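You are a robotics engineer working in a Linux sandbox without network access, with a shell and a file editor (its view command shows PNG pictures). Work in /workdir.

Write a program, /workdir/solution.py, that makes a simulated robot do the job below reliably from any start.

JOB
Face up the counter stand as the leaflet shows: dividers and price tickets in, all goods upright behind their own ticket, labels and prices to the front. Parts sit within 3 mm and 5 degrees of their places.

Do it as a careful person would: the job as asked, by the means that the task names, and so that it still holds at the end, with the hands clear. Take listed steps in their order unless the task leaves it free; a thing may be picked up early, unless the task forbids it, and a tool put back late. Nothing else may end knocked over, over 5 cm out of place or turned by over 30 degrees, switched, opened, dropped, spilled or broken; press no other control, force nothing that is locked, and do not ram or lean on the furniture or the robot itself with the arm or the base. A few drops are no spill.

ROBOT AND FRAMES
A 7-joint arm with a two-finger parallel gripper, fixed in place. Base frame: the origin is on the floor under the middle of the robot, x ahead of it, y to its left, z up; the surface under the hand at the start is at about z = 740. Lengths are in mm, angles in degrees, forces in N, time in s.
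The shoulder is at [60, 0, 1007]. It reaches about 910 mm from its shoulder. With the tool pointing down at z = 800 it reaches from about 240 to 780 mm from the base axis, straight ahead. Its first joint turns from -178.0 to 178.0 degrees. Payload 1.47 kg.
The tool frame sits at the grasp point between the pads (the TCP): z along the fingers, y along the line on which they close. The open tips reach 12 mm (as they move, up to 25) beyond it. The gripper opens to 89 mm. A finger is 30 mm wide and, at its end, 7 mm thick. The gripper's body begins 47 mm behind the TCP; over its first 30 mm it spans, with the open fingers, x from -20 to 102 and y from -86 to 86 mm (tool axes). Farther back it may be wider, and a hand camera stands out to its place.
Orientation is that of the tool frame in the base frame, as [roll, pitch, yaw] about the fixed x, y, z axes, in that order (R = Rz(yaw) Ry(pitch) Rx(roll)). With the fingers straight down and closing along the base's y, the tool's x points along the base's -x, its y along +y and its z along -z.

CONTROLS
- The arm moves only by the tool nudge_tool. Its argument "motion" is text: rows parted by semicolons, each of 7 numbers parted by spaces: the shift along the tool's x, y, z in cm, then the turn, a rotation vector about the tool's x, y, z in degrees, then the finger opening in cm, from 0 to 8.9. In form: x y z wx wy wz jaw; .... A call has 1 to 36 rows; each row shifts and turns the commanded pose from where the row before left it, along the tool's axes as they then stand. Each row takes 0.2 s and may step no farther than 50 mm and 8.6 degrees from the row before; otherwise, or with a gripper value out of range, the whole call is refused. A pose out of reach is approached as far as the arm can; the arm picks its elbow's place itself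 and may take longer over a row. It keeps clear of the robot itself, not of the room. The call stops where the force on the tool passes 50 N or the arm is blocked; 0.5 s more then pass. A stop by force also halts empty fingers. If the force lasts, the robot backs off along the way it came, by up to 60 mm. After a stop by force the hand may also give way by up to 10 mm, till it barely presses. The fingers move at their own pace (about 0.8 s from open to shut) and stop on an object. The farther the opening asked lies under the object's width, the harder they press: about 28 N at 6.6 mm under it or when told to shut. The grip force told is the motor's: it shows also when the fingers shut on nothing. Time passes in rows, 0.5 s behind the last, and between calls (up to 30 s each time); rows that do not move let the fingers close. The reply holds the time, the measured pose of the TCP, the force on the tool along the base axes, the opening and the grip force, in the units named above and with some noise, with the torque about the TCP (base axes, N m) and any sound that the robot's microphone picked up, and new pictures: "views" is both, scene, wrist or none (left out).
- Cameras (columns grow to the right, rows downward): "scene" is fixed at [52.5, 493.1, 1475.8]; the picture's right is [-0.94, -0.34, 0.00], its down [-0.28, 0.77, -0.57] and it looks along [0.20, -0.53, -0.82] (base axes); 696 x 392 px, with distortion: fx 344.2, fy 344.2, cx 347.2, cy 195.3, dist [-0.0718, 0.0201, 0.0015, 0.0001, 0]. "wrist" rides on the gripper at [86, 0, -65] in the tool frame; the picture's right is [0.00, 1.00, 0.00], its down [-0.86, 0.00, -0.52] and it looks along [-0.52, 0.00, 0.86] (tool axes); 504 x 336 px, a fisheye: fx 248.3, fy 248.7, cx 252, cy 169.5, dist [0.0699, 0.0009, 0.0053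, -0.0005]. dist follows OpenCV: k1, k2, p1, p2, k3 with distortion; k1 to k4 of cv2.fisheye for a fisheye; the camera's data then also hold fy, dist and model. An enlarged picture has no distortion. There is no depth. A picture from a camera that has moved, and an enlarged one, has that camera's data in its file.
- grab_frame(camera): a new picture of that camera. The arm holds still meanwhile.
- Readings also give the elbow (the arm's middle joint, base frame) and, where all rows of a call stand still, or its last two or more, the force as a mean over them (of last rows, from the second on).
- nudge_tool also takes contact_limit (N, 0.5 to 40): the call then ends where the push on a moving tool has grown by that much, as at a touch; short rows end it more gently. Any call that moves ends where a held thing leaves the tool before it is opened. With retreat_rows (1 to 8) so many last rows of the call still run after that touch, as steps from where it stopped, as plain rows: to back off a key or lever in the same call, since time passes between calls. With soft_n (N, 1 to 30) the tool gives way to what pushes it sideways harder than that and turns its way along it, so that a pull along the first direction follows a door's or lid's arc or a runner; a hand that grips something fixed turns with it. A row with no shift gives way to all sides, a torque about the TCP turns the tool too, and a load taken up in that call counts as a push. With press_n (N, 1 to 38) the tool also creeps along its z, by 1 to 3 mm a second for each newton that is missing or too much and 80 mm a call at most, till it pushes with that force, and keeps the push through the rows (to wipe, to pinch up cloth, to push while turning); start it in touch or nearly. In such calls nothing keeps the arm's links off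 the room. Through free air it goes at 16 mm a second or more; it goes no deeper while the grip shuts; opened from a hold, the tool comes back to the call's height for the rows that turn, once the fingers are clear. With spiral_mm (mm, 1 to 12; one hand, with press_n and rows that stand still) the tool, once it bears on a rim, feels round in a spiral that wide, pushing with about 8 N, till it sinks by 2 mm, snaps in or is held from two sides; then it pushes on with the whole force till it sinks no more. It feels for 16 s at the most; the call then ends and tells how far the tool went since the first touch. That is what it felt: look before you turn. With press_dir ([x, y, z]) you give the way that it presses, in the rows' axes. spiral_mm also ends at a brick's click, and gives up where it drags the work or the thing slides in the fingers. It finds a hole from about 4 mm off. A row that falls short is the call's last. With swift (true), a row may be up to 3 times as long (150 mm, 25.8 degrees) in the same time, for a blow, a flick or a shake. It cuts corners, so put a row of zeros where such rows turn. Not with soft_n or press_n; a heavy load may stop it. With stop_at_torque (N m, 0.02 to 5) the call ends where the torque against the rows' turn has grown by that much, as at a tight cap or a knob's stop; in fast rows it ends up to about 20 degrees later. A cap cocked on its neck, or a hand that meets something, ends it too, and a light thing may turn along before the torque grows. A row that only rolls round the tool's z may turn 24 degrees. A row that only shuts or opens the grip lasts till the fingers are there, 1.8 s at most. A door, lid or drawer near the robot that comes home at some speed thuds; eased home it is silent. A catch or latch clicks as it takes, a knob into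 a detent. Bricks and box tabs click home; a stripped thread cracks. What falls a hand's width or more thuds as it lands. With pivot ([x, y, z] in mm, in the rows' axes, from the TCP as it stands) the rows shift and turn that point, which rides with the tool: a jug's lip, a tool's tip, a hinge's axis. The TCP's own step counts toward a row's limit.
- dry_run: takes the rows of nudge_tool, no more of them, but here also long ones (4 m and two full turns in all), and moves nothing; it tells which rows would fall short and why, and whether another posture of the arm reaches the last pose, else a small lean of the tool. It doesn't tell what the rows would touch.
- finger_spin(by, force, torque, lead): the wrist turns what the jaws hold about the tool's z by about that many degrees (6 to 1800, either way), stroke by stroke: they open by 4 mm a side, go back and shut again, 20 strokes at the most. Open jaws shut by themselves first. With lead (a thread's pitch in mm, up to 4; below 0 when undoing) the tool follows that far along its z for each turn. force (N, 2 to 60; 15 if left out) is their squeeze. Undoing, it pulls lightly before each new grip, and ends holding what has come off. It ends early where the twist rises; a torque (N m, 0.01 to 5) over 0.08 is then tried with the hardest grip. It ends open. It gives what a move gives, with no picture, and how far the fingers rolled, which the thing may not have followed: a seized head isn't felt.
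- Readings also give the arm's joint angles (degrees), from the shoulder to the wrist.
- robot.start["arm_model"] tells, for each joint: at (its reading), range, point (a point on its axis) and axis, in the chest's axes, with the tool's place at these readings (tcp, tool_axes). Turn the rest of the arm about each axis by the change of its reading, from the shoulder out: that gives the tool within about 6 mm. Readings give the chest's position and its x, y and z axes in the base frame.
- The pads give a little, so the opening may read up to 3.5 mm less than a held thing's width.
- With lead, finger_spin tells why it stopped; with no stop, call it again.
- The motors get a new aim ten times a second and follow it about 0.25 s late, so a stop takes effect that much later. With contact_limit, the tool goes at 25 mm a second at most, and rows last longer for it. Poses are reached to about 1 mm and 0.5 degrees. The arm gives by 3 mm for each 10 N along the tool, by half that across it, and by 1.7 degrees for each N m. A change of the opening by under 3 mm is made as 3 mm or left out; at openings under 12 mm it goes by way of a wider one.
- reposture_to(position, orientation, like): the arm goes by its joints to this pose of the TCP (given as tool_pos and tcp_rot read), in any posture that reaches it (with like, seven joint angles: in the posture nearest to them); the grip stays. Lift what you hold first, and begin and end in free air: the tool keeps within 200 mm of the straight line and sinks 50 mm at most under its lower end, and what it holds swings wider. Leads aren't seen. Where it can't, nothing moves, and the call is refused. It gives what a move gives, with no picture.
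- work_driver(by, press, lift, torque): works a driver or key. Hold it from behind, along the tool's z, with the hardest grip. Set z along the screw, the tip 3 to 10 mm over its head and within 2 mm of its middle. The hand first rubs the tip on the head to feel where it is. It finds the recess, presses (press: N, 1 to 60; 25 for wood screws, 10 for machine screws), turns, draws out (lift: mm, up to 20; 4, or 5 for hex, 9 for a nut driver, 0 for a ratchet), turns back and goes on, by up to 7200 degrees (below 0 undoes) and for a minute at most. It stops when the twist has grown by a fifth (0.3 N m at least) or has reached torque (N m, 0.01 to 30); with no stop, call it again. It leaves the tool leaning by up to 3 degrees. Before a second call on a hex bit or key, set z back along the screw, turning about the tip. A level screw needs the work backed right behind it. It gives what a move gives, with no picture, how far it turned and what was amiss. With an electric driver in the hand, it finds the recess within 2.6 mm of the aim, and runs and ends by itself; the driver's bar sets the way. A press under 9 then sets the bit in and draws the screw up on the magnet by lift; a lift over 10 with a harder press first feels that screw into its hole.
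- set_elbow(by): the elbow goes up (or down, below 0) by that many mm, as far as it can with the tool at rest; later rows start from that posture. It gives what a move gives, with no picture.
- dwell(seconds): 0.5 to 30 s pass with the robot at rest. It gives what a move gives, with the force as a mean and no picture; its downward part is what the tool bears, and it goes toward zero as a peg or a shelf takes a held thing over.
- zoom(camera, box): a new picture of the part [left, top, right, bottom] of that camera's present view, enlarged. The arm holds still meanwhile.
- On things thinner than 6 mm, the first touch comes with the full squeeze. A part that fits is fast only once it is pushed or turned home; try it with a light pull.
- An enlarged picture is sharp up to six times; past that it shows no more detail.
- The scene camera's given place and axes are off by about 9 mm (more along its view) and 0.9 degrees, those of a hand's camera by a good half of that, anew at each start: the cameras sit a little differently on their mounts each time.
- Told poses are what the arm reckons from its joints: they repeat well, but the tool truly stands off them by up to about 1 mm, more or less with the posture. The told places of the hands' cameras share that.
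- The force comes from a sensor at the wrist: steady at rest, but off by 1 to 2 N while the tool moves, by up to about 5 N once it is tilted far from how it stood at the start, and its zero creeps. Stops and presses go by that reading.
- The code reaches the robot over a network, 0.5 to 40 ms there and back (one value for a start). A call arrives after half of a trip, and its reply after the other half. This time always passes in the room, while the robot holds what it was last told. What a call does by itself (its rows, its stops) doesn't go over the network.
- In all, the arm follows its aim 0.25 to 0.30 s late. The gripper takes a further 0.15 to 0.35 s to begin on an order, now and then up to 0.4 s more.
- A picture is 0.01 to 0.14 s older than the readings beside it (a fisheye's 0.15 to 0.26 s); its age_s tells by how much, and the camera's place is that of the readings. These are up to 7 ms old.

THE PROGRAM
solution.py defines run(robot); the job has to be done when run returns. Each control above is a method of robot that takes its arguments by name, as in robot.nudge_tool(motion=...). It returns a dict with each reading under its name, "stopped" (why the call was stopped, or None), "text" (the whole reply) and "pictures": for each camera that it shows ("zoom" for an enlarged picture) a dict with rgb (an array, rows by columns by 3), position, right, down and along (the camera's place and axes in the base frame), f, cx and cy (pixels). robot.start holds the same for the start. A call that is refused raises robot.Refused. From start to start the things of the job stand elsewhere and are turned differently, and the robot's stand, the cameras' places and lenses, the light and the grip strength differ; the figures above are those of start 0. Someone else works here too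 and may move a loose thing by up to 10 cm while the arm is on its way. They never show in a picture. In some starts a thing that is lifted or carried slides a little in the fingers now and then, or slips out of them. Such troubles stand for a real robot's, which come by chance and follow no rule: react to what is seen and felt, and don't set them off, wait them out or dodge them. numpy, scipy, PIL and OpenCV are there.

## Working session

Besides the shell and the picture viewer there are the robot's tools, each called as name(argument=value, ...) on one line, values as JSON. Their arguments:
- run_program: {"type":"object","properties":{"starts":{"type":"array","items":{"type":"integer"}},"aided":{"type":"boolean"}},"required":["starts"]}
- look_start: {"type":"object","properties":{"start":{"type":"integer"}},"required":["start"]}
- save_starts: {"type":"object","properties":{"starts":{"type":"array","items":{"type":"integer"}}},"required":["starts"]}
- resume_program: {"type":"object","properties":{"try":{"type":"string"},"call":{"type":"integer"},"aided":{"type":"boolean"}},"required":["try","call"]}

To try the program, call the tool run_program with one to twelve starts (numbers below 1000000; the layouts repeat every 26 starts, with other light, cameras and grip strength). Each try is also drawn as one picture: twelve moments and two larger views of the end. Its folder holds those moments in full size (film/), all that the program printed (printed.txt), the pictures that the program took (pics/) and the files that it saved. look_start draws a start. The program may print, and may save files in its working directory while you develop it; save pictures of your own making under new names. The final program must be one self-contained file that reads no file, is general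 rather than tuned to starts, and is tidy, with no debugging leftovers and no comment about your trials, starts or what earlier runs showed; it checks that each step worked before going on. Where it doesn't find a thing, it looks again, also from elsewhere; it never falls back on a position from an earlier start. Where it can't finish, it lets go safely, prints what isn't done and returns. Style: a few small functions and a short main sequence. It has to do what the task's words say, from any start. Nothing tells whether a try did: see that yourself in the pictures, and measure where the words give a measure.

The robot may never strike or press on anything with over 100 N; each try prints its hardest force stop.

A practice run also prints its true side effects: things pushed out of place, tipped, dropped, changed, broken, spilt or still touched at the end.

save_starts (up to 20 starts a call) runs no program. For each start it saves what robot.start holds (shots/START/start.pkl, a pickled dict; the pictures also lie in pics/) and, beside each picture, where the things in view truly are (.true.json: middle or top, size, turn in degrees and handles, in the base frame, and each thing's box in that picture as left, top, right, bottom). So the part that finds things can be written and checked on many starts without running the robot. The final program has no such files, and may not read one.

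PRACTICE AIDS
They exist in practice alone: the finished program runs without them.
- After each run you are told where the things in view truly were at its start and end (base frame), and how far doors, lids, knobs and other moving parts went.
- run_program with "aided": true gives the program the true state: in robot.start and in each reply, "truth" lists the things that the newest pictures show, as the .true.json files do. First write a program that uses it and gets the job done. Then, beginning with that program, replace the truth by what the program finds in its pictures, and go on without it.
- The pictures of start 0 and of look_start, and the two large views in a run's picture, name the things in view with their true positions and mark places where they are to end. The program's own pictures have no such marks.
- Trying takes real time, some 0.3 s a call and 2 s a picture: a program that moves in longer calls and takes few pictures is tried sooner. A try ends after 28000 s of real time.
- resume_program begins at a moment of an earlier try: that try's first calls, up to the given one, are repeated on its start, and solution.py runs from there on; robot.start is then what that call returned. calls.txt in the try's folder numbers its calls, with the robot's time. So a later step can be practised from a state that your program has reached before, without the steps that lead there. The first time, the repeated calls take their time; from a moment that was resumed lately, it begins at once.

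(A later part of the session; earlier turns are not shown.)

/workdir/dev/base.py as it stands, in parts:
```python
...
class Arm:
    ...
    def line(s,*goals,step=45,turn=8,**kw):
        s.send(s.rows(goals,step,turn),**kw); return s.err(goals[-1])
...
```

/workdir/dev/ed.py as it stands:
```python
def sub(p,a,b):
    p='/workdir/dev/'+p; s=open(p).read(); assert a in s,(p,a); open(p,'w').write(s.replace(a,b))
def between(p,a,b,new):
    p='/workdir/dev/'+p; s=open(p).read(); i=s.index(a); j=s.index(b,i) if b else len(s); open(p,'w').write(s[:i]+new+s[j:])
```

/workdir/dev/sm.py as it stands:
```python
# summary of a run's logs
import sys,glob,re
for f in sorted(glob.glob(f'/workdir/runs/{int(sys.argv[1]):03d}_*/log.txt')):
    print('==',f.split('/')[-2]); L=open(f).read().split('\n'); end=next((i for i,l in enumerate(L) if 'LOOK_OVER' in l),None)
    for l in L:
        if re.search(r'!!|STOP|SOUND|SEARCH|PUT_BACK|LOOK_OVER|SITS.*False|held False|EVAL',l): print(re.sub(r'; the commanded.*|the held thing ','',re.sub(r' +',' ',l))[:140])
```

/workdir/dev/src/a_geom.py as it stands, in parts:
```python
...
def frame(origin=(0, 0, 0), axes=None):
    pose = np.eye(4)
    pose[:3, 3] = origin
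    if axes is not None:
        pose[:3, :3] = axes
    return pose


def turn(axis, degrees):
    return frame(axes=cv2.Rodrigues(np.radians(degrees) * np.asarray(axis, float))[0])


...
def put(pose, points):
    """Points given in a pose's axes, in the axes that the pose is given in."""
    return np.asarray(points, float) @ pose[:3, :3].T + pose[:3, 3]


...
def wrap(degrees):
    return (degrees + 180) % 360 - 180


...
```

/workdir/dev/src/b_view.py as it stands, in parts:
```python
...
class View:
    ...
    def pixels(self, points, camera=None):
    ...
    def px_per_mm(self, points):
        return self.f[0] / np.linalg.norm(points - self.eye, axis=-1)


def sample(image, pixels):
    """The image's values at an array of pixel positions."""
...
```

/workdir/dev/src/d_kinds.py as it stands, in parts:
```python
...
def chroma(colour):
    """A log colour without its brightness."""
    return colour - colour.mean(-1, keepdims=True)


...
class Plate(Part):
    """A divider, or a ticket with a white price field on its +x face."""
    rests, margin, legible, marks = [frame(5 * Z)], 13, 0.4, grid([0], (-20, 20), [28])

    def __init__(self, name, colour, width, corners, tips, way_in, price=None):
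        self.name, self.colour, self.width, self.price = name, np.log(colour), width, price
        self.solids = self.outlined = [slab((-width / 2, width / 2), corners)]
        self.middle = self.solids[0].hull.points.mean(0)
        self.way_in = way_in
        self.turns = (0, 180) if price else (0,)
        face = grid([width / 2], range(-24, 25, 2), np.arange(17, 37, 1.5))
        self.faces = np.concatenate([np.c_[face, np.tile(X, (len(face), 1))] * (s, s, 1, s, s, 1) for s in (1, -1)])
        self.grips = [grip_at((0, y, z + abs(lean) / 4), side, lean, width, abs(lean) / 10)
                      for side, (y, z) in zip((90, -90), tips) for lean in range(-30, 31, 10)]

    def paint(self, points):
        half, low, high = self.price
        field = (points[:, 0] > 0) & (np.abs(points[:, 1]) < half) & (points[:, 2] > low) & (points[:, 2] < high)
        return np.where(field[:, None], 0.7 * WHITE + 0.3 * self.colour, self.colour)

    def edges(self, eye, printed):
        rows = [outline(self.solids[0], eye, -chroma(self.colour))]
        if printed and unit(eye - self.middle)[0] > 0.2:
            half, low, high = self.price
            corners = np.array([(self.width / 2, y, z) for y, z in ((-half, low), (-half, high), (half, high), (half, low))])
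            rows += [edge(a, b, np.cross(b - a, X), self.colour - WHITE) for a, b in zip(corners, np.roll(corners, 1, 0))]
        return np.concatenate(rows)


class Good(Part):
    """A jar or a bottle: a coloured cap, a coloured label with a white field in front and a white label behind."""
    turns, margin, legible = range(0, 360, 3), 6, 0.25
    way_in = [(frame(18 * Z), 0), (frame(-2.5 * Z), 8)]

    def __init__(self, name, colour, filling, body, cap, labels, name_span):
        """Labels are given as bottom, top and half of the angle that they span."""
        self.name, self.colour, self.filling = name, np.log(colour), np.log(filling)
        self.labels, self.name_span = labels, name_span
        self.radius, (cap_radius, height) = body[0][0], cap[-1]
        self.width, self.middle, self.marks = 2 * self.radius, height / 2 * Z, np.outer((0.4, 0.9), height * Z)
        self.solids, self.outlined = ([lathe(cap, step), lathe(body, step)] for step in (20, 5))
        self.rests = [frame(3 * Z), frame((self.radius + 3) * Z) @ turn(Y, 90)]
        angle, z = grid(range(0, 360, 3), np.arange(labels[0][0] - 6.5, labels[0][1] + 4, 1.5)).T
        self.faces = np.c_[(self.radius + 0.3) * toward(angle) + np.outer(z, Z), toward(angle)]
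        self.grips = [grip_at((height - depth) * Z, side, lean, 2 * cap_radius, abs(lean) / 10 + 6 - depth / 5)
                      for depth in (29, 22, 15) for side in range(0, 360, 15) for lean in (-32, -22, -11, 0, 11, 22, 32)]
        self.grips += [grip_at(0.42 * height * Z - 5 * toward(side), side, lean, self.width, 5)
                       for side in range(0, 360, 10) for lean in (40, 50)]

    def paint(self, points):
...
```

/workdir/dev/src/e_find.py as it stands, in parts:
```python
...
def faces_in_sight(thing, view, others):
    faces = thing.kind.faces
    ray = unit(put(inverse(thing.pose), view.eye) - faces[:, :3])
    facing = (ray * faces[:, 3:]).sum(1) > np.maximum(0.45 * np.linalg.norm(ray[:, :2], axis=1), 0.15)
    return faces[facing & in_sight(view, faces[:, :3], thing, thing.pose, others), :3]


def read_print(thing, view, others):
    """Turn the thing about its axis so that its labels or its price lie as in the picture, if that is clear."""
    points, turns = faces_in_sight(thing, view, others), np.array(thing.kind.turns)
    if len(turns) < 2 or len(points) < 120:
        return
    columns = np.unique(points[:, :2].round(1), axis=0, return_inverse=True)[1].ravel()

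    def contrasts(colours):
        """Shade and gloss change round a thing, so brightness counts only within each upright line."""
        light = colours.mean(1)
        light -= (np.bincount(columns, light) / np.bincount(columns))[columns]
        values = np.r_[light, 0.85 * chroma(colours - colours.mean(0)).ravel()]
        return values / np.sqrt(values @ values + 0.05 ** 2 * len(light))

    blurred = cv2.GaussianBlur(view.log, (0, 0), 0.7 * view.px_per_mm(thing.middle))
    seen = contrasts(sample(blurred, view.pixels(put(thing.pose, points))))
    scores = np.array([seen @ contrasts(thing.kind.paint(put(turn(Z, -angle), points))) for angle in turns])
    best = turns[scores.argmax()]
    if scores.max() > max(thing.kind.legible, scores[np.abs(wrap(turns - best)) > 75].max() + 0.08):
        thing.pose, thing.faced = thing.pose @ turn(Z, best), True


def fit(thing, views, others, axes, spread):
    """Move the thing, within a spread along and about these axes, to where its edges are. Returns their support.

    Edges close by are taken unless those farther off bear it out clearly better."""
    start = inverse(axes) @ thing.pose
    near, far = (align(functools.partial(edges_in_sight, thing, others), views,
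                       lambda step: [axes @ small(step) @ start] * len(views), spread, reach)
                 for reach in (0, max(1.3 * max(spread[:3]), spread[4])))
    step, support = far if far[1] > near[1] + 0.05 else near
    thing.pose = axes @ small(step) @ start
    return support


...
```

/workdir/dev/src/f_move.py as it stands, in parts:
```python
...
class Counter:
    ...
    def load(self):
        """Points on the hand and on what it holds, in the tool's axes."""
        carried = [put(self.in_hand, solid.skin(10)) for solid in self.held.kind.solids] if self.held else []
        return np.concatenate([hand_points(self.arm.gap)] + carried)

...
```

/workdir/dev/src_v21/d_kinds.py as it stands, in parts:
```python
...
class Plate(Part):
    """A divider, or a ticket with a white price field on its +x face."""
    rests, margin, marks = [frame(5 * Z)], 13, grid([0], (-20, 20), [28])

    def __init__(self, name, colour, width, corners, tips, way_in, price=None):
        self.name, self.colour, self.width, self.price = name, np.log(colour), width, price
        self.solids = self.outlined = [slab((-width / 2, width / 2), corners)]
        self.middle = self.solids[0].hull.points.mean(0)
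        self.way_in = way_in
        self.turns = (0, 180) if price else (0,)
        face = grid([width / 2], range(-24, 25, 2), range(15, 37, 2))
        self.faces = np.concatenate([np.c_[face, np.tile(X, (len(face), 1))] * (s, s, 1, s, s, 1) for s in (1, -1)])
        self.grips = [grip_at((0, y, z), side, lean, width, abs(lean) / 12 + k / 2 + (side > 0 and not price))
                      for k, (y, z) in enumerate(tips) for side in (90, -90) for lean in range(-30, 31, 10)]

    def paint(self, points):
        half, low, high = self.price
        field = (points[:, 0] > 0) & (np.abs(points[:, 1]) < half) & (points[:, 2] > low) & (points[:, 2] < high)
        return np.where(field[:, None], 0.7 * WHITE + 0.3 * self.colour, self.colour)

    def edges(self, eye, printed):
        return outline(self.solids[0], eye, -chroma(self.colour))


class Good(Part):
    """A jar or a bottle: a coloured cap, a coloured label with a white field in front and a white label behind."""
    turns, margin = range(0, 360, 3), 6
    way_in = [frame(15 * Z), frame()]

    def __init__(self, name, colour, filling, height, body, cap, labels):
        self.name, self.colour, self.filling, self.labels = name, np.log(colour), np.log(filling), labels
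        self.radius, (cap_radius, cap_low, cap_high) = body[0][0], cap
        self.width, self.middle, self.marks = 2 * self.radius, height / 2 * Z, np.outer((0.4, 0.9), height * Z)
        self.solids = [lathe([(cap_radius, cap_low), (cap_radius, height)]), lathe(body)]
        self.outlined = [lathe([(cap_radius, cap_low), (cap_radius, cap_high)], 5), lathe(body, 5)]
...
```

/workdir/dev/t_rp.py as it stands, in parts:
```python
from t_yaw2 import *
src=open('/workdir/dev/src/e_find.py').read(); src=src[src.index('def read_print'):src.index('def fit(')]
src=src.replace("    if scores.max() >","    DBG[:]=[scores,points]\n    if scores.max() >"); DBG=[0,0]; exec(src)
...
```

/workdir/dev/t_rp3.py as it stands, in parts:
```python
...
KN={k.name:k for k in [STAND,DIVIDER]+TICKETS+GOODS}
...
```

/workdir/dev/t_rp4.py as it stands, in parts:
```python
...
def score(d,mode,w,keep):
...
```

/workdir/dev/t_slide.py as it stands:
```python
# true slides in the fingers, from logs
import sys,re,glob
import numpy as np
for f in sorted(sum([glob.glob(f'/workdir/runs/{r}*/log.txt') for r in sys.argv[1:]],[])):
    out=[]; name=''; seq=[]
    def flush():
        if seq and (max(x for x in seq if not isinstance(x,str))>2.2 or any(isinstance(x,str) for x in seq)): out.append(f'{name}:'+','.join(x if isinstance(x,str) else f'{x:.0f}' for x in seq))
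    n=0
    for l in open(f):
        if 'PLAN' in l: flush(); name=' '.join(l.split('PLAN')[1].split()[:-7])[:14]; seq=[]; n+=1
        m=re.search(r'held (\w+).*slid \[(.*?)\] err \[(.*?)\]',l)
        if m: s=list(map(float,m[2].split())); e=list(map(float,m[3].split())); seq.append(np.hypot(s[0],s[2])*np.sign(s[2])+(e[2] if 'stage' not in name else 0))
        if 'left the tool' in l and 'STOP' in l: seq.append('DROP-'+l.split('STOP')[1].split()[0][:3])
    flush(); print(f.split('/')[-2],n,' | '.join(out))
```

```bash
cd /workdir/dev; export OMP_NUM_THREADS=1 OPENBLAS_NUM_THREADS=1; cat > t_rp5.py <<'E'
from t_rp4 import *
for d in D:
    s=score(d,2,.6,0); T=d['turns']; best=T[s.argmax()]; m=lambda a:s.max()-s[np.abs(wrap(T-best))>a].max()
    if m(25)<0.04 or m(75)<0.1 or s.max()<KN[d['kind']].legible+.05 or abs(wrap(best))>6: print(d['id'],d['kind'],'IN'*d['placed'],len(d['points']),f"side {d['side']:.0f} best {wrap(best)} top {s.max():.2f} m25 {m(25):.2f} m75 {m(75):.2f} at0 {s.max()-s[0]:.2f}")
E
python t_rp5.py
```

```text
(24, 30, 43) soy sauce ticket  350 side 6 best 0 top 0.42 m25 0.42 m75 0.42 at0 0.00
(24, 30, 52) vinegar ticket  350 side 170 best 0 top -0.00 m25 0.36 m75 0.36 at0 0.00
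(24, 30, 60) sugar ticket  350 side 6 best 0 top 0.35 m25 0.35 m75 0.35 at0 0.00
(24, 30, 67) sugar ticket IN 350 side 2 best 0 top 0.39 m25 0.39 m75 0.39 at0 0.00
(24, 30, 84) salt jar  1665 side -127 best 30 top 0.27 m25 0.00 m75 0.04 at0 0.00
(24, 30, 137) sugar jar  1575 side 169 best 0 top 0.34 m25 0.03 m75 0.03 at0 0.00
(29, 27, 49) vinegar ticket  350 side 34 best 0 top 0.40 m25 0.40 m75 0.40 at0 0.00
(29, 27, 57) sugar ticket  350 side 19 best 0 top 0.31 m25 0.31 m75 0.31 at0 0.00
(29, 27, 64) sugar ticket IN 350 side -1 best 0 top 0.42 m25 0.42 m75 0.42 at0 0.00
(29, 27, 66) salt ticket  350 side 168 best 0 top -0.00 m25 0.38 m75 0.38 at0 0.00
(29, 27, 138) vinegar bottle IN 1665 side -3 best 3 top 0.50 m25 0.03 m75 0.19 at0 0.01
(30, 30, 38) soy sauce ticket  350 side 7 best 0 top 0.44 m25 0.44 m75 0.44 at0 0.00
(30, 30, 54) sugar ticket  350 side 7 best 0 top 0.35 m25 0.35 m75 0.35 at0 0.00
(30, 30, 61) sugar ticket IN 350 side 1 best 0 top 0.40 m25 0.40 m75 0.40 at0 0.00
(30, 30, 78) salt jar  1665 side -127 best 30 top 0.27 m25 0.00 m75 0.03 at0 0.00
(30, 30, 103) sugar jar  1575 side 169 best 0 top 0.34 m25 0.02 m75 0.02 at0 0.00
(30, 32, 46) vinegar ticket  350 side 21 best 0 top 0.32 m25 0.32 m75 0.32 at0 0.00
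(30, 32, 54) sugar ticket  350 side 21 best 0 top 0.34 m25 0.34 m75 0.34 at0 0.00
(30, 32, 61) sugar ticket IN 350 side 0 best 0 top 0.42 m25 0.42 m75 0.42 at0 0.00
(30, 32, 78) salt jar  193 side -154 best 159 top 0.50 m25 0.01 m75 0.01 at0 0.28
(32, 52, 46) vinegar ticket  350 side 18 best 0 top 0.42 m25 0.42 m75 0.42 at0 0.00
(32, 52, 53) vinegar ticket IN 350 side -1 best 0 top 0.44 m25 0.44 m75 0.44 at0 0.00
(32, 52, 54) sugar ticket  350 side 19 best 0 top 0.28 m25 0.28 m75 0.28 at0 0.00
(32, 52, 57) sugar ticket  350 side 19 best 0 top 0.32 m25 0.32 m75 0.32 at0 0.00
(32, 52, 64) sugar ticket IN 350 side -16 best 0 top 0.35 m25 0.35 m75 0.35 at0 0.00
(32, 52, 90) salt jar  1575 side 145 best 0 top 0.38 m25 0.06 m75 0.10 at0 0.00
(32, 52, 114) sugar jar  1575 side 162 best 0 top 0.36 m25 0.04 m75 0.04 at0 0.00
(32, 52, 133) salt jar  709 side 103 best -84 top 0.22 m25 0.01 m75 0.01 at0 0.22
(32, 55, 38) soy sauce ticket  350 side -159 best 0 top -0.00 m25 0.39 m75 0.39 at0 0.00
(32, 55, 39) soy sauce ticket  350 side -9 best 0 top 0.43 m25 0.43 m75 0.43 at0 0.00
(32, 55, 47) vinegar ticket  350 side -160 best 0 top 0.00 m25 0.40 m75 0.40 at0 0.00
(32, 55, 56) sugar ticket  350 side 37 best 0 top 0.36 m25 0.36 m75 0.36 at0 0.00
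(32, 55, 63) sugar ticket IN 350 side 2 best 0 top 0.36 m25 0.36 m75 0.36 at0 0.00
(32, 55, 104) sugar jar  1530 side 163 best 0 top 0.38 m25 0.08 m75 0.08 at0 0.00
(32, 61, 116) soy sauce ticket  350 side -161 best 0 top 0.00 m25 0.39 m75 0.39 at0 0.00
(32, 61, 125) vinegar ticket  350 side 19 best 0 top 0.28 m25 0.28 m75 0.28 at0 0.00
(32, 61, 132) vinegar ticket IN 350 side -15 best 0 top 0.42 m25 0.42 m75 0.42 at0 0.00
(32, 61, 133) sugar ticket  350 side 18 best 0 top 0.34 m25 0.34 m75 0.34 at0 0.00
(32, 61, 136) sugar ticket  350 side 20 best 0 top 0.33 m25 0.33 m75 0.33 at0 0.00
(32, 61, 143) sugar ticket IN 350 side 15 best 0 top 0.37 m25 0.37 m75 0.37 at0 0.00
(32, 61, 144) salt ticket  350 side 19 best 0 top 0.33 m25 0.33 m75 0.33 at0 0.00
(32, 61, 160) salt jar  693 side -153 best 0 top 0.42 m25 0.03 m75 0.03 at0 0.00
(32, 61, 165) salt jar  535 side -154 best 0 top 0.41 m25 0.02 m75 0.02 at0 0.00
(32, 61, 171) salt jar  525 side -155 best 0 top 0.41 m25 0.01 m75 0.04 at0 0.00
(32, 61, 176) salt jar  552 side -155 best 0 top 0.41 m25 0.03 m75 0.03 at0 0.00
(32, 61, 196) soy sauce bottle  565 side -177 best -9 top 0.69 m25 0.01 m75 0.10 at0 0.00
(32, 61, 201) soy sauce bottle  613 side -177 best -6 top 0.59 m25 0.03 m75 0.04 at0 0.00
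(32, 61, 207) soy sauce bottle  552 side -179 best -12 top 0.72 m25 0.00 m75 0.12 at0 0.00
(32, 61, 212) soy sauce bottle  495 side -179 best -15 top 0.70 m25 0.01 m75 0.12 at0 0.01
(32, 61, 217) sugar jar  569 side 145 best -162 top 0.45 m25 0.02 m75 0.02 at0 0.17
(32, 61, 254) vinegar bottle IN 1665 side -14 best 0 top 0.59 m25 0.02 m75 0.23 at0 0.00
(32, 61, 268) vinegar bottle IN 1665 side -17 best 3 top 0.59 m25 0.03 m75 0.20 at0 0.01
(32, 61, 277) vinegar bottle IN 1710 side -16 best 3 top 0.56 m25 0.02 m75 0.18 at0 0.01
(32, 61, 291) vinegar bottle IN 1665 side -16 best 0 top 0.58 m25 0.03 m75 0.21 at0 0.00
(32, 61, 300) vinegar bottle IN 1665 side -16 best 0 top 0.57 m25 0.01 m75 0.19 at0 0.00
(32, 61, 314) vinegar bottle IN 1665 side -16 best 0 top 0.58 m25 0.02 m75 0.20 at0 0.00
(32, 61, 348) soy sauce bottle IN 1665 side -15 best 0 top 0.64 m25 0.03 m75 0.25 at0 0.00
(32, 61, 362) soy sauce bottle IN 1665 side -15 best 0 top 0.63 m25 0.03 m75 0.24 at0 0.00
(32, 61, 376) soy sauce bottle IN 1665 side -16 best 0 top 0.62 m25 0.03 m75 0.22 at0 0.00
(32, 61, 423) soy sauce bottle  641 side 98 best -66 top 0.30 m25 0.00 m75 0.12 at0 0.06
(24, 27, 38) soy sauce ticket  350 side 19 best 0 top 0.45 m25 0.45 m75 0.45 at0 0.00
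(24, 31, 38) soy sauce ticket  350 side 35 best 0 top 0.44 m25 0.44 m75 0.44 at0 0.00
(24, 31, 46) vinegar ticket  350 side 5 best 0 top 0.45 m25 0.45 m75 0.45 at0 0.00
(24, 31, 53) vinegar ticket IN 350 side -1 best 0 top 0.30 m25 0.30 m75 0.30 at0 0.00
(24, 31, 54) sugar ticket  350 side 36 best 0 top 0.36 m25 0.36 m75 0.36 at0 0.00
(24, 31, 61) sugar ticket IN 350 side -1 best 0 top 0.38 m25 0.38 m75 0.38 at0 0.00
(24, 31, 86) vinegar bottle  233 side -61 best 3 top 0.59 m25 0.03 m75 0.03 at0 0.04
(24, 31, 109) sugar jar  1530 side 159 best -159 top 0.33 m25 0.00 m75 0.04 at0 0.04
(30, 31, 38) soy sauce ticket  350 side 36 best 0 top 0.44 m25 0.44 m75 0.44 at0 0.00
(30, 31, 46) vinegar ticket  350 side 6 best 0 top 0.45 m25 0.45 m75 0.45 at0 0.00
(30, 31, 53) vinegar ticket IN 350 side -0 best 0 top 0.30 m25 0.30 m75 0.30 at0 0.00
(30, 31, 54) sugar ticket  350 side 36 best 0 top 0.40 m25 0.40 m75 0.40 at0 0.00
(30, 33, 54) sugar ticket  350 side 22 best 0 top 0.34 m25 0.34 m75 0.34 at0 0.00
(30, 33, 61) sugar ticket IN 350 side 1 best 0 top 0.37 m25 0.37 m75 0.37 at0 0.00
(30, 33, 102) sugar jar  1575 side 153 best 0 top 0.37 m25 0.08 m75 0.08 at0 0.00
(30, 33, 110) salt jar  476 side 95 best -99 top 0.26 m25 0.00 m75 0.06 at0 0.19
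(30, 33, 111) salt jar  1575 side -114 best 0 top 0.31 m25 0.05 m75 0.05 at0 0.00
(32, 53, 46) vinegar ticket  350 side -160 best 0 top -0.00 m25 0.37 m75 0.37 at0 0.00
(32, 53, 55) sugar ticket  350 side 20 best 0 top 0.33 m25 0.33 m75 0.33 at0 0.00
(32, 53, 62) sugar ticket IN 350 side 1 best 0 top 0.41 m25 0.41 m75 0.41 at0 0.00
(32, 53, 63) salt ticket  350 side -161 best 0 top -0.00 m25 0.44 m75 0.44 at0 0.00
(32, 53, 275) soy sauce bottle IN 1620 side 1 best -3 top 0.43 m25 0.00 m75 0.00 at0 0.00
(32, 60, 38) soy sauce ticket  350 side -159 best 0 top -0.00 m25 0.35 m75 0.35 at0 0.00
(32, 60, 55) salt ticket  350 side -159 best 0 top -0.00 m25 0.44 m75 0.44 at0 0.00
(32, 60, 72) salt jar  1575 side -156 best 0 top 0.34 m25 0.02 m75 0.02 at0 0.00
(32, 60, 80) vinegar bottle  748 side -50 best 0 top 0.64 m25 0.06 m75 0.06 at0 0.00
(32, 60, 96) sugar jar  1575 side 168 best -159 top 0.33 m25 0.01 m75 0.02 at0 0.02
(32, 60, 104) salt jar  805 side 109 best 147 top 0.23 m25 0.01 m75 0.02 at0 0.23
(32, 62, 48) vinegar ticket  350 side -161 best 0 top 0.00 m25 0.37 m75 0.37 at0 0.00
(32, 62, 49) vinegar ticket  350 side -11 best 0 top 0.44 m25 0.44 m75 0.44 at0 0.00
(32, 62, 57) sugar ticket  350 side -160 best 0 top -0.00 m25 0.40 m75 0.40 at0 0.00
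(32, 62, 58) sugar ticket  350 side -25 best 0 top 0.36 m25 0.36 m75 0.36 at0 0.00
(32, 62, 65) sugar ticket IN 350 side 1 best 0 top 0.35 m25 0.35 m75 0.35 at0 0.00
(32, 62, 66) salt ticket  350 side -159 best 0 top -0.00 m25 0.42 m75 0.42 at0 0.00
(32, 62, 115) sugar jar  1530 side 151 best 144 top 0.32 m25 0.01 m75 0.02 at0 0.02
(32, 62, 123) salt jar  631 side 94 best 135 top 0.32 m25 0.02 m75 0.02 at0 0.08
```

```bash
cd /workdir/dev; export OMP_NUM_THREADS=1 OPENBLAS_NUM_THREADS=1; cat > t_rp6.py <<'E'
from t_rp4 import *
for w in (0.6,0.7,0.85):
    a=[];b=[];R=[]
    for d in D:
        s=score(d,2,w,0); T=d['turns']
        if 'ticket' in d['kind']: (a if abs(d['side'])<90 else b).append(s[0] if abs(d['side'])<90 else s[1])
        else:
            best=T[s.argmax()]; off=np.abs(wrap(T-best)); ahead=s.max()-s; ap=d['placed'] and ahead[0]<0.05
            R.append([0 if ap else wrap(best),d['placed']]+[s.max()>0.25 and (ap or (ahead>=np.clip((off-15)/q,0,0.08)).all()) for q in (250,500,750)])
    R=np.array(R); print(w,np.percentile(a,(0,5,50)),np.percentile(b,(50,95,100)),len(R),[(int(R[:,k].sum()),int((R[:,1]*(1-R[:,k])).sum()),R[(R[:,k]>0)&(np.abs(R[:,0])>5),0]) for k in (2,3,4)])
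E
python t_rp6.py
```

```text
0.6 [0.28 0.32 0.46] [-0.39 -0.36 -0.35] 240 [(212, 0, array([], dtype=int64)), (212, 0, array([], dtype=int64)), (212, 0, array([], dtype=int64))]
0.7 [0.34 0.37 0.5 ] [-0.37 -0.32 -0.31] 240 [(213, 0, array([], dtype=int64)), (214, 0, array([], dtype=int64)), (214, 0, array([], dtype=int64))]
0.85 [0.41 0.45 0.56] [-0.32 -0.27 -0.25] 240 [(217, 0, array([], dtype=int64)), (218, 0, array([], dtype=int64)), (218, 0, array([], dtype=int64))]
```

```bash
cd /workdir/dev; export OMP_NUM_THREADS=1 OPENBLAS_NUM_THREADS=1; python - <<'E'
from ed import *
between('src/e_find.py','def read_print','def fit(','''def read_print(thing, view, others):
    """Turn the thing about its axis so that its labels or its price lie as in the picture, if that is clear.

    A thing that has been put in its place is taken to face the right way unless the picture speaks against it."""
    points, turns = faces_in_sight(thing, view, others), np.array(thing.kind.turns)
    if len(turns) < 2 or len(points) < 120:
        return
    columns = np.unique(points[:, :2].round(1), axis=0, return_inverse=True)[1].ravel()

    def contrasts(colours):
        """Shade and gloss change round a thing, so brightness counts only within each upright line."""
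        light = colours.mean(1)
        light -= (np.bincount(columns, light) / np.bincount(columns))[columns]
        values = np.r_[light, 0.75 * chroma(colours - colours.mean(0)).ravel()]
        return values / np.sqrt(values @ values + 0.05 ** 2 * len(light))

    blurred = cv2.GaussianBlur(view.log, (0, 0), 0.7 * view.px_per_mm(thing.middle))
    seen = contrasts(sample(blurred, view.pixels(put(thing.pose, points))))
    scores = np.array([seen @ contrasts(thing.kind.paint(put(turn(Z, -angle), points))) for angle in turns])
    best, behind = turns[scores.argmax()], scores.max() - scores
    as_placed = thing.place and behind[0] < 0.05
    clear = (behind >= np.clip((np.abs(wrap(turns - best)) - 15) / 250, 0, 0.08)).all()
    if scores.max() > 0.25 and (as_placed or clear):
        thing.pose, thing.faced = thing.pose @ turn(Z, 0 if as_placed else best), True


''')
sub('src/d_kinds.py',"rests, margin, legible, marks = [frame(5 * Z)], 13, 0.4, grid","rests, margin, marks = [frame(5 * Z)], 13, grid")
sub('src/d_kinds.py',"turns, margin, legible = range(0, 360, 3), 6, 0.25","turns, margin = range(0, 360, 3), 6")
sub('src/d_kinds.py',"np.arange(labels[0][0] - 6.5, labels[0][1] + 4, 1.5)","np.arange(labels[0][0] + 1, labels[0][1] - 1, 1.5)")
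E
python sm.py 32 | awk '/start53/,/start55/' | cut -c1-150; python sm.py 32 | awk '/start61/,/start62/' | head -60 | cut -c1-150
```

```text
== 032_start53
 526 #351 p75 STOP reposture_to left the tool
 526 #351 p75 !! leave a move was stopped: left the tool
 731 #491 p104 !! measure_stand the stand is not where it was 0.37
 731 #491 p104 !! leave the stand is not where it was 0.37
 784 #538 p112 !! search_stand the stand is not where it was 0.52 0.37 0.50 0.16 0.49 0.35 0.38 0.06 0.28 0.19 0.31 0.24 0.30 0.27 0.21 0.30
 840 #585 p120 !! search_stand the stand is not where it was 0.49 0.33 0.36 0.13 0.47 0.35 0.23 0.18 0.30 0.13 0.40 0.29 0.18 0.14 0.21 0.21
 895 #632 p128 !! search_stand the stand is not where it was 0.54 0.32 0.49 0.24 0.51 0.36 0.29 0.59 0.28 0.24 0.32 0.18 0.31 0.18 0.28 0.24
 949 #679 p136 !! search_stand the stand is not where it was 0.50 0.31 0.53 0.38 0.52 0.15 0.36 0.65 0.28 0.26 0.61 0.28 0.27 0.27 0.31 0.29
 1004 #726 p144 !! search_stand the stand is not where it was 0.49 0.35 0.44 0.15 0.53 0.33 0.52 0.22 0.31 0.32 0.16 0.29 0.29 0.18 0.22 0.2
 1062 #773 p152 !! search_stand the stand is not where it was 0.50 0.35 0.50 0.15 0.46 0.38 0.36 0.25 0.60 0.13 0.29 0.19 0.33 0.22 0.23 0.1
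 1119 #820 p160 !! search_stand the stand is not where it was 0.48 0.40 0.42 0.24 0.53 0.37 0.34 0.29 0.44 0.51 0.30 0.23 0.32 0.53 0.25 0.2
 1176 #867 p168 !! search_stand the stand is not where it was 0.53 0.33 0.44 0.18 0.45 0.37 0.14 0.25 0.57 0.14 0.30 0.25 0.39 0.21 0.30 0.3
 1232 #914 p176 !! search_stand the stand is not where it was 0.47 0.37 0.45 0.18 0.47 0.37 0.26 0.29 0.38 0.48 0.28 0.48 0.15 0.36 0.31 0.2
 1288 #961 p184 !! search_stand the stand is not where it was 0.53 0.36 0.41 0.14 0.49 0.33 0.36 0.41 0.26 0.26 0.00 0.21 0.33 0.16 0.19 0.2
 1343 #1008 p192 !! search_stand the stand is not where it was 0.51 0.36 0.43 0.12 0.50 0.37 0.38 0.13 0.31 0.08 0.29 0.30 0.20 0.14 0.24 0.
 1398 #1055 p200 !! search_stand the stand is not where it was 0.51 0.29 0.42 0.35 0.49 0.13 0.47 0.09 0.27 0.23 0.55 0.26 0.00 0.24 0.22 0.
 1452 #1102 p208 !! search_stand the stand is not where it was 0.16 0.17 0.19 0.20 0.38 0.33 0.40 0.38 0.41 0.28 0.28 0.22 0.00 0.30 0.56 0.
 1469 #1111 p209 PUT_BACK None
 1707 #1267 p241 !! inspect the soy sauce bottle is not where it was 0.33
 1738 #1287 p245 SEARCHED soy sauce bottle [(array([ 15., 582., 766.]), np.False_), (array([550., 175., 768.]), np.False_)]
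 1853 #1363 p261 LOOK_OVER ['back soy sauce bottle']
 1970 #1442 p279 LOOK_OVER []
 1970 #1442 p279 EVAL worst 1.8 mm 2.5 deg; 
== 032_start55
== 032_start61
 131 #75 p19 !! leave the divider met something on its way in 
 140 #80 p20 !! leave the divider met something on its way in 
 148 #85 p21 !! leave the divider met something on its way in 
 156 #90 p22 !! leave the divider met something on its way in 
 174 #102 p23 PUT_BACK None
 194 #117 p26 !! take the divider is not seen under the hand 0.42
 214 #132 p29 !! take the divider is not seen under the hand 0.31
 234 #147 p32 !! take the divider is not seen under the hand 0.35
 254 #162 p35 !! take the divider is not seen under the hand 0.36
 274 #177 p38 !! take the divider is not seen under the hand 0.38
 295 #192 p41 !! take the divider is not seen under the hand 0.36
 305 #201 p43 !! take the divider is not seen under the hand 0.43
 314 #210 p45 !! take the divider is not seen under the hand 0.43
 334 #225 p48 !! take the divider is not seen under the hand 0.45
 354 #240 p51 !! take the divider is not seen under the hand 0.30
 374 #255 p54 !! take the divider is not seen under the hand 0.36
 394 #270 p57 !! take the divider is not seen under the hand 0.39
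 414 #285 p60 !! take the divider is not seen under the hand 0.36
 434 #300 p63 !! take the divider is not seen under the hand 0.31
 454 #315 p66 !! take the divider is not seen under the hand 0.38
 464 #324 p68 !! take the divider is not seen under the hand 0.43
 474 #333 p70 !! take the divider is not seen under the hand 0.11
 484 #342 p72 !! take the divider is not seen under the hand 0.26
 523 #369 p78 PUT_BACK None
 523 #369 p78 !! take the divider slid too far in the fingers 
 631 #449 p96 !! inspect the divider is not where it was 0.18
 708 #504 p109 !! inspect the divider is not where it was 0.00
 721 #514 p111 !! inspect the divider is not where it was 0.00
 736 #525 p113 !! inspect the divider is not where it was 0.00
 750 #535 p115 !! inspect the divider is not where it was 0.00
 750 #535 p115 !! search no divider was found 0.00
 888 #634 p135 STOP nudge_tool stopped in row 6: left the tool
 890 #635 p135 !! take the sugar ticket slipped out 0.91
 1073 #765 p163 !! leave a pose is out of reach 
 1073 #765 p163 !! leave a pose is out of reach 
 1073 #765 p163 !! leave a pose is out of reach 
 1073 #765 p163 !! leave a pose is out of reach 
 1083 #770 p164 PUT_BACK None
 1118 #796 p169 !! leave a pose is out of reach 
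 1118 #796 p169 !! leave a pose is out of reach 
 1118 #796 p169 !! leave a pose is out of reach 
 1118 #796 p169 !! leave a pose is out of reach 
 1128 #801 p170 PUT_BACK None
 1151 #819 p174 !! leave a pose is out of reach 
 1151 #819 p174 !! leave a pose is out of reach 
 1151 #819 p174 !! leave a pose is out of reach 
 1151 #819 p174 !! leave a pose is out of reach 
 1161 #824 p175 PUT_BACK None
 1186 #843 p179 STOP reposture_to left the tool
 1186 #843 p179 SOUND heard: thud
 1186 #843 p179 !! leave a move was stopped: left the tool
 1340 #943 p199 !! leave a pose is out of reach 
 1340 #943 p199 !! leave a pose is out of reach 
 1340 #943 p199 !! leave a pose is out of reach 
 1340 #943 p199 !! leave a pose is out of reach 
 1350 #948 p200 PUT_BACK None
 1380 #970 p205 !! leave a pose is out of reach 
 1380 #970 p205 !! leave a pose is out of reach 
 1380 #970 p205 !! leave a pose is out of reach 
```

```bash
cd /workdir/dev; python - <<'E'
import json,glob,pickle,numpy as np
T=json.load(open('truth.json')); print(type(T),len(T)); k=list(T)[0]; print(k,T[k] if not isinstance(T[k],list) else T[k][:2])
for s in range(26):
    t=T[str(s)]; st=pickle.load(open(f'/workdir/shots/{s}/start.pkl','rb'))
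    S=next(x for x in t if 'stand' in x['name']); c=np.array(S['centre'])
    print(s,len(t),c,S['yaw'],'r',round(np.hypot(c[0]-60,c[1])),'bear',round(np.degrees(np.arctan2(c[1],c[0]-60))),'lying',[x['name'][:8] for x in t if x.get('tilt',0)>45], 'rmax',max(round(np.hypot(x['centre'][0]-60,x['centre'][1])) for x in t if any(w in x['name'] for w in ('jar','bottle','divider','ticket'))),st['chest position'])
print(sorted({x['name'] for s in T for x in T[s]}))
E
```

```text
<class 'dict'> 0Traceback (most recent call last):
  File "<stdin>", line 2, in <module>
IndexError: list index out of range
```

```bash
cd /workdir/dev; ls ../shots/0 ../shots/0/pics; cat > lay.py <<'E'
import json,glob,pickle,numpy as np
def layout(s):
    T=[]
    for f in sorted(glob.glob(f'/workdir/shots/{s}/**/*.true.json',recursive=True)):
        d=json.load(open(f)); d=d['things'] if isinstance(d,dict) else d
        for t in d:
            if not any(t['name']==u['name'] and np.linalg.norm(np.subtract(t['centre'],u['centre']))<10 for u in T): T.append(t)
    return T
if __name__=='__main__':
  N=set()
  for s in range(26):
    t=layout(s); st=pickle.load(open(f'/workdir/shots/{s}/start.pkl','rb')); N|={x['name'] for x in t}
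    S=next(x for x in t if 'stand' in x['name']); c=np.array(S['centre']); J=[x for x in t if any(w in x['name'] for w in ('jar','bottle','divider','ticket')) and 'rack' not in x['name']]
    b=np.degrees(np.arctan2(c[1],c[0]-60))
    print(s,len(J),c,S['yaw'],'r',round(np.hypot(c[0]-60,c[1])),'bear',round(b),'front-vs-robot',round((S['yaw']-90-b)%360-180),'lying',[x['name'][:8] for x in t if x.get('tilt',0)>45], 'r',[f(round(np.hypot(x['centre'][0]-60,x['centre'][1])) for x in J) for f in (min,max)])
  print(sorted(N))
E
python lay.py
```

```text
../shots/0:
pics
start.pkl

../shots/0/pics:
000_scene.json
000_scene.png
000_scene.true.json
000_wrist.json
000_wrist.png
000_wrist.true.json
0 15 [510. 126. 802.] -88.0 r 467 bear 16 front-vs-robot -14 lying ['small so', 'small vi'] r [253, 677]
1 15 [340. 484. 802.] -53.0 r 559 bear 60 front-vs-robot -23 lying ['small so', 'small vi'] r [317, 714]
2 15 [512. 554. 802.] 31.0 r 715 bear 51 front-vs-robot 70 lying ['small so', 'small vi'] r [459, 791]
3 15 [317. 503. 802.] -40.0 r 565 bear 63 front-vs-robot -13 lying ['small so', 'small vi'] r [321, 753]
4 15 [531. 214. 802.] -91.0 r 517 bear 24 front-vs-robot -25 lying ['small so', 'small vi'] r [271, 759]
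5 15 [312. 484. 802.] -40.0 r 546 bear 62 front-vs-robot -12 lying ['small so', 'small vi'] r [334, 753]
6 15 [442. 511. 802.] -26.0 r 638 bear 53 front-vs-robot 11 lying ['small so', 'small vi'] r [409, 752]
7 15 [384. 428. 802.] -32.0 r 537 bear 53 front-vs-robot 5 lying ['small so', 'small vi'] r [310, 678]
8 15 [516. 193. 802.] -85.0 r 495 bear 23 front-vs-robot -18 lying ['small so', 'small vi'] r [250, 718]
9 15 [484. 528. 802.] -37.0 r 677 bear 51 front-vs-robot 2 lying ['small so', 'small vi'] r [469, 791]
10 15 [397. 456. 802.] -50.0 r 567 bear 54 front-vs-robot -14 lying ['small so', 'small vi'] r [359, 714]
11 15 [404. 472. 802.] -60.0 r 584 bear 54 front-vs-robot -24 lying ['small so', 'small vi'] r [359, 714]
12 15 [385. 504. 802.] -28.0 r 600 bear 57 front-vs-robot 5 lying ['small so', 'small vi'] r [358, 749]
13 15 [333. 480. 802.] -44.0 r 552 bear 60 front-vs-robot -14 lying ['small so', 'small vi'] r [313, 714]
14 15 [344. 452. 802.] -40.0 r 534 bear 58 front-vs-robot -8 lying ['small so', 'small vi'] r [293, 714]
15 15 [291. 481. 802.] -45.0 r 534 bear 64 front-vs-robot -19 lying ['small so', 'small vi'] r [303, 753]
16 15 [445. 492. 802.] -49.0 r 625 bear 52 front-vs-robot -11 lying ['small so', 'small vi'] r [420, 752]
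17 15 [408. 505. 802.] -41.0 r 613 bear 55 front-vs-robot -6 lying ['small so', 'small vi'] r [408, 785]
18 15 [306. 505. 802.] -59.0 r 562 bear 64 front-vs-robot -33 lying ['small so', 'small vi'] r [324, 753]
19 15 [322. 541. 802.] -41.0 r 601 bear 64 front-vs-robot -15 lying ['small so', 'small vi'] r [376, 785]
20 15 [523.  40. 802.] -103.0 r 465 bear 5 front-vs-robot -18 lying ['small so', 'small vi'] r [244, 601]
21 15 [497. 541. 802.] -44.0 r 695 bear 51 front-vs-robot -5 lying ['small so', 'small vi'] r [470, 791]
22 15 [326. 543. 802.] -48.0 r 605 bear 64 front-vs-robot -22 lying ['small so', 'small vi'] r [364, 785]
23 15 [515. 149. 802.] -102.0 r 479 bear 18 front-vs-robot -30 lying ['small so', 'small vi'] r [247, 677]
24 15 [364. 415. 802.] -39.0 r 514 bear 54 front-vs-robot -3 lying ['small so', 'small vi'] r [309, 678]
25 15 [414. 458. 802.] -32.0 r 579 bear 52 front-vs-robot 6 lying ['small so', 'small vi'] r [359, 714]
['counter stand', 'lane divider', 'salt price ticket', 'small salt jar', 'small soy sauce bottle', 'small sugar jar', 'small vinegar bottle', 'soy sauce price ticket', 'sugar price ticket', 'vinegar price ticket']
```

```bash
cd /workdir/dev; python t_slide.py 01 02 03 | cut -c1-420
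```

```text
015_start27 0 
016_start27 1 
017_start27 1 
019_start27 1 :0,3,3,3
020_start27 1 
021_start27 7 :-0,8,8 | :0,0,5 | soy:1,3,3
022_start27 13 :-1,-1,3,3,3,3 | back:-0,35
023_start27 20 :-1,10,10,9,10 | :-0,-1,3,3 | :-1,0,5,6 | back:3,3,3,2 | back:3,3,3,3 | back:1,6,7,7 | back:3,3,3,2 | back:2,3,2,2 | back:2,2,2,1 | back:3,3,3,2
023_start30 21 :1,1,6,6 | :1,0,1,3 | back:2,3,2,2 | back:3,2,3,2 | back:3,4,3,4 | back:3,6,6,6 | back:4,3,3,4 | back:3,3,2,3 | back:4,3,3,3 | back:3,3,3,2 | back:4,3,3,3 | back:2,3,2,2 | back:3,3,2,3
024_start27 4 :-1,-0,5,5 | soy:0,DROP-nud
024_start30 19 :2,1,5,4 | :1,0,4,4 | back soy:1,15,15,15
024_start31 16 back:-0,-1,4,3
025_start30 0 
026_start30 0 
028_start30 0 
029_start27 18 :-2,DROP-nud | :-1,0,16,19 | back:-0,1,3,4
029_start30 3 :1,17,DROP-rep | :1,1,6,6
030_start30 17 back salt jar:1,1,6,6 | front soy sauc:1,1,3,4
030_start31 6 divider 2:1,0,4,4 | sugar ticket:-0,0,-1,-4,-2,-2,-2,-0,3,3
030_start32 19 
030_start33 17 divider 2:0,-1,6,6 | vinegar ticket:1,6,6,6 | back soy sauce:-0,-0,2,2 | front salt jar:1,0,2,2 | front vinegar :0,0,6,6
031_start104 0 
031_start105 0 
031_start107 0 
031_start112 0 
032_start52 21 divider 1:0,0,-0,6 | divider 3:0,-0,4,3 | sugar ticket:0,DROP-nud | sugar ticket:2,2,2,2 | front sugar ja:0,DROP-nud | front soy sauc:-2,-0,2,2
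032_start53 20 divider 1:1,-0,3,4 | back sugar jar:-0,-0,DROP-rep | back soy sauce:-1,-1,-1,27 | front sugar ja:-0,0,1,2
032_start55 17 
032_start60 17 
032_start61 70 soy sauce tick:0,0,3,4 | sugar ticket:1,DROP-nud | back salt jar:-0,-1,DROP-rep | front vinegar :-0,0,6,7 | front vinegar :0,-0,-0,5 | front vinegar :1,3,3,3 | front soy sauc:-1,-0,DROP-rep | front soy sauc:-0,-1,4,4
032_start62 18 vinegar ticket:-1,-1,3,4 | sugar ticket:-0,-0,-0,2 | back sugar jar:-0,-0,DROP-rep | front soy sauc:0,-0,5,6
034_start60 0 
```

```bash
cd /workdir/runs; grep -l "left the tool" */log.txt | while read f; do grep -n -B6 "STOP.*left the tool" $f | grep -E "PLAN|STOP" | cut -c1-150 | sed "s|^|$(dirname $f) |"; done | head -70
```

```text
024_start27 48-   222 #145  p38   PLAN soy sauce ticket direct lean 0 side 90
024_start27 52:   236 #155  p40   STOP nudge_tool stopped in row 6: the held thing left the tool; the commanded pose is now the measured one
029_start27 2-    65 #51   p14   PLAN divider 1 direct lean 0 side -90
029_start27 6:    84 #63   p16   STOP nudge_tool stopped in row 8: the held thing left the tool; the commanded pose is now the measured one
029_start30 17-   133 #95   p22   PLAN divider 2 direct lean 0 side -90
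029_start30 22:   161 #113  p25   STOP reposture_to the held thing left the tool; the commanded pose is now the measured one
032_start52 84-   356 #241  p54   PLAN sugar ticket direct lean 0 side 90 tipz 21
032_start52 88:   370 #251  p56   STOP nudge_tool stopped in row 8: the held thing left the tool; the commanded pose is now the measured one
032_start52 246-   874 #585  p128  PLAN front sugar jar direct lean 0 side 105 tipz 79
032_start52 250:   898 #598  p130  STOP nudge_tool stopped in row 5: the held thing left the tool; the commanded pose is now the measured one
032_start53 119-   504 #337  p72   PLAN back sugar jar direct lean 0 side 90 tipz 72
032_start53 124:   526 #351  p75   STOP reposture_to the held thing left the tool; the commanded pose is now the measured one
032_start61 208-   873 #623  p133  PLAN sugar ticket direct lean 0 side 90 tipz 21
032_start61 212:   888 #634  p135  STOP nudge_tool stopped in row 6: the held thing left the tool; the commanded pose is now the measured one
032_start61 310-  1166 #829  p176  PLAN back salt jar direct lean 11 side 45 tipz 72
032_start61 315:  1186 #843  p179  STOP reposture_to the held thing left the tool; the commanded pose is now the measured one
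032_start61 759-  2792 #1867 p390  PLAN front soy sauce bottle direct lean 0 side 75 tipz 120
032_start61 764:  2818 #1883 p393  STOP reposture_to the held thing left the tool; the commanded pose is now the measured one
032_start62 127-   538 #356  p75   PLAN back sugar jar direct lean 0 side 105 tipz 72
032_start62 132:   562 #370  p78   STOP reposture_to the held thing left the tool; the commanded pose is now the measured one
```

```bash
cd /workdir/runs; ls 029_start30; sed -n 105,116p 029_start30/calls.txt | cut -c1-260; sed -n 17,40p 029_start30/log.txt | cut -c1-200; echo; sed -n 46,70p 024_start27/log.txt | cut -c1-200
```

```text
calls.txt
film
film.png
log.pkl
log.txt
pics
printed.txt
solution.py
105 148.1 s zoom
106 150.1 s nudge_tool
107 151.2 s nudge_tool
108 151.2 s zoom
109 152.7 s reposture_to
110 154.9 s reposture_to
111 157.1 s reposture_to
112 159.3 s reposture_to
113 161.1 s reposture_to
114 162.7 s nudge_tool
115 164.7 s nudge_tool
116 167.8 s nudge_tool
   133 #95   p22   PLAN divider 2 direct lean 0 side -90
   141 #101  p23     measure divider True 0.83 0.65  err [-0.  -0.9  0.2] yaw 0.5 tilt 0.0/0
   146 #103  p23     lower 0.0 off [-0.  -0.2 -0.7] [-0.2  0.   0.2] F [0.3 0.2 0. ] 
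   148 #105  p24     held True 0.70 gap 4.0 slid [-0.1  0.5  0.4  0.2  0.   0.4] err [-0.5 -0.8  0.4] yaw -0.1 tilt 0.0/0
   151 #108  p25     held True 0.66 gap 4.0 slid [-0.1  0.6 -1.3  0.7  0.1  0.2] err [-0.5 -1.6 18.6] yaw 0.1 tilt 0.5/0
   161 #113  p25   STOP reposture_to the held thing left the tool; the commanded pose is now the measured one
   161 #113  p25   !! leave a move was stopped: the held thing left the tool; the commanded pose is now the measured one 
   194 #132  p29     measure divider False 0.10  err [ 9.9 36.6 37.5] yaw -2.2 tilt 0.0/103
   200 #136  p30     measure divider False 0.24  err [ 9.9 36.6 37.5] yaw -2.2 tilt 0.0/103
   200 #136  p30   !! inspect the divider is not where it was 0.24
   206 #140  p31     measure divider False 0.19  err [-37.5  -3.2  37.5] yaw 15.8 tilt 0.0/103
   213 #145  p32     measure divider False 0.13  err [-37.5  -3.2  37.5] yaw 15.8 tilt 0.0/103
   213 #145  p32   !! inspect the divider is not where it was 0.13
   236 #160  p36     measure divider False 0.13  err [-7.2 46.8 37.5] yaw 15.2 tilt 0.0/103
   243 #165  p37     measure divider False 0.07  err [-7.2 46.8 37.5] yaw 15.2 tilt 0.0/103
   243 #165  p37   !! inspect the divider is not where it was 0.07
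   245 #167  p38     measure divider False 0.26  err [19.1 23.5 37.5] yaw 179.5 tilt 0.0/103
   251 #171  p39     measure divider False 0.11  err [19.1 23.5 37.5] yaw 179.5 tilt 0.0/103
   251 #171  p39   !! inspect the divider is not where it was 0.11
   253 #173  p40     measure divider False 0.10  err [-9.4 19.8 37.5] yaw 3.1 tilt 0.0/103
   260 #178  p41     measure divider False 0.22  err [-9.4 19.8 37.5] yaw 3.1 tilt 0.0/103
   260 #178  p41   !! inspect the divider is not where it was 0.22
   296 #199  p47     measure divider False 0.28  err [-236.6  154.9   -6.5] yaw -140.8 tilt 0.0/0
   302 #204  p48     measure divider False 0.05  err [-236.6  154.9   -6.5] yaw -140.8 tilt 0.0/0

   222 #145  p38     measure soy sauce ticket True 0.73  err [0.4 1.1 0. ] yaw -0.5 tilt 0.0/0
   222 #145  p38     measure soy sauce ticket True 0.85 faced err [0.3 1.  0. ] yaw -0.4 tilt 0.0/0
   222 #145  p38   PLAN soy sauce ticket direct lean 0 side 90
   228 #150  p39     measure soy sauce ticket True 1.00 0.79 faced err [0.3 1.  0. ] yaw -0.4 tilt 0.0/0
   232 #152  p39     lower 0.0 off [-0.5 -0.3 -0.2] [ 0.1 -0.1  0. ] F [0.3 0.  0.1] 
   234 #154  p40     held True 0.96 gap 2.9 slid [ 0.   0.1  0.2  0.1 -0.2  0.1] err [0.1 0.5 0. ] yaw -0.5 tilt 0.3/0
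   236 #155  p40   STOP nudge_tool stopped in row 6: the held thing left the tool; the commanded pose is now the measured one
   237 #156  p40   !! take the soy sauce ticket is not where it was 0.96
   254 #167  p43   SEARCHED soy sauce ticket []
```

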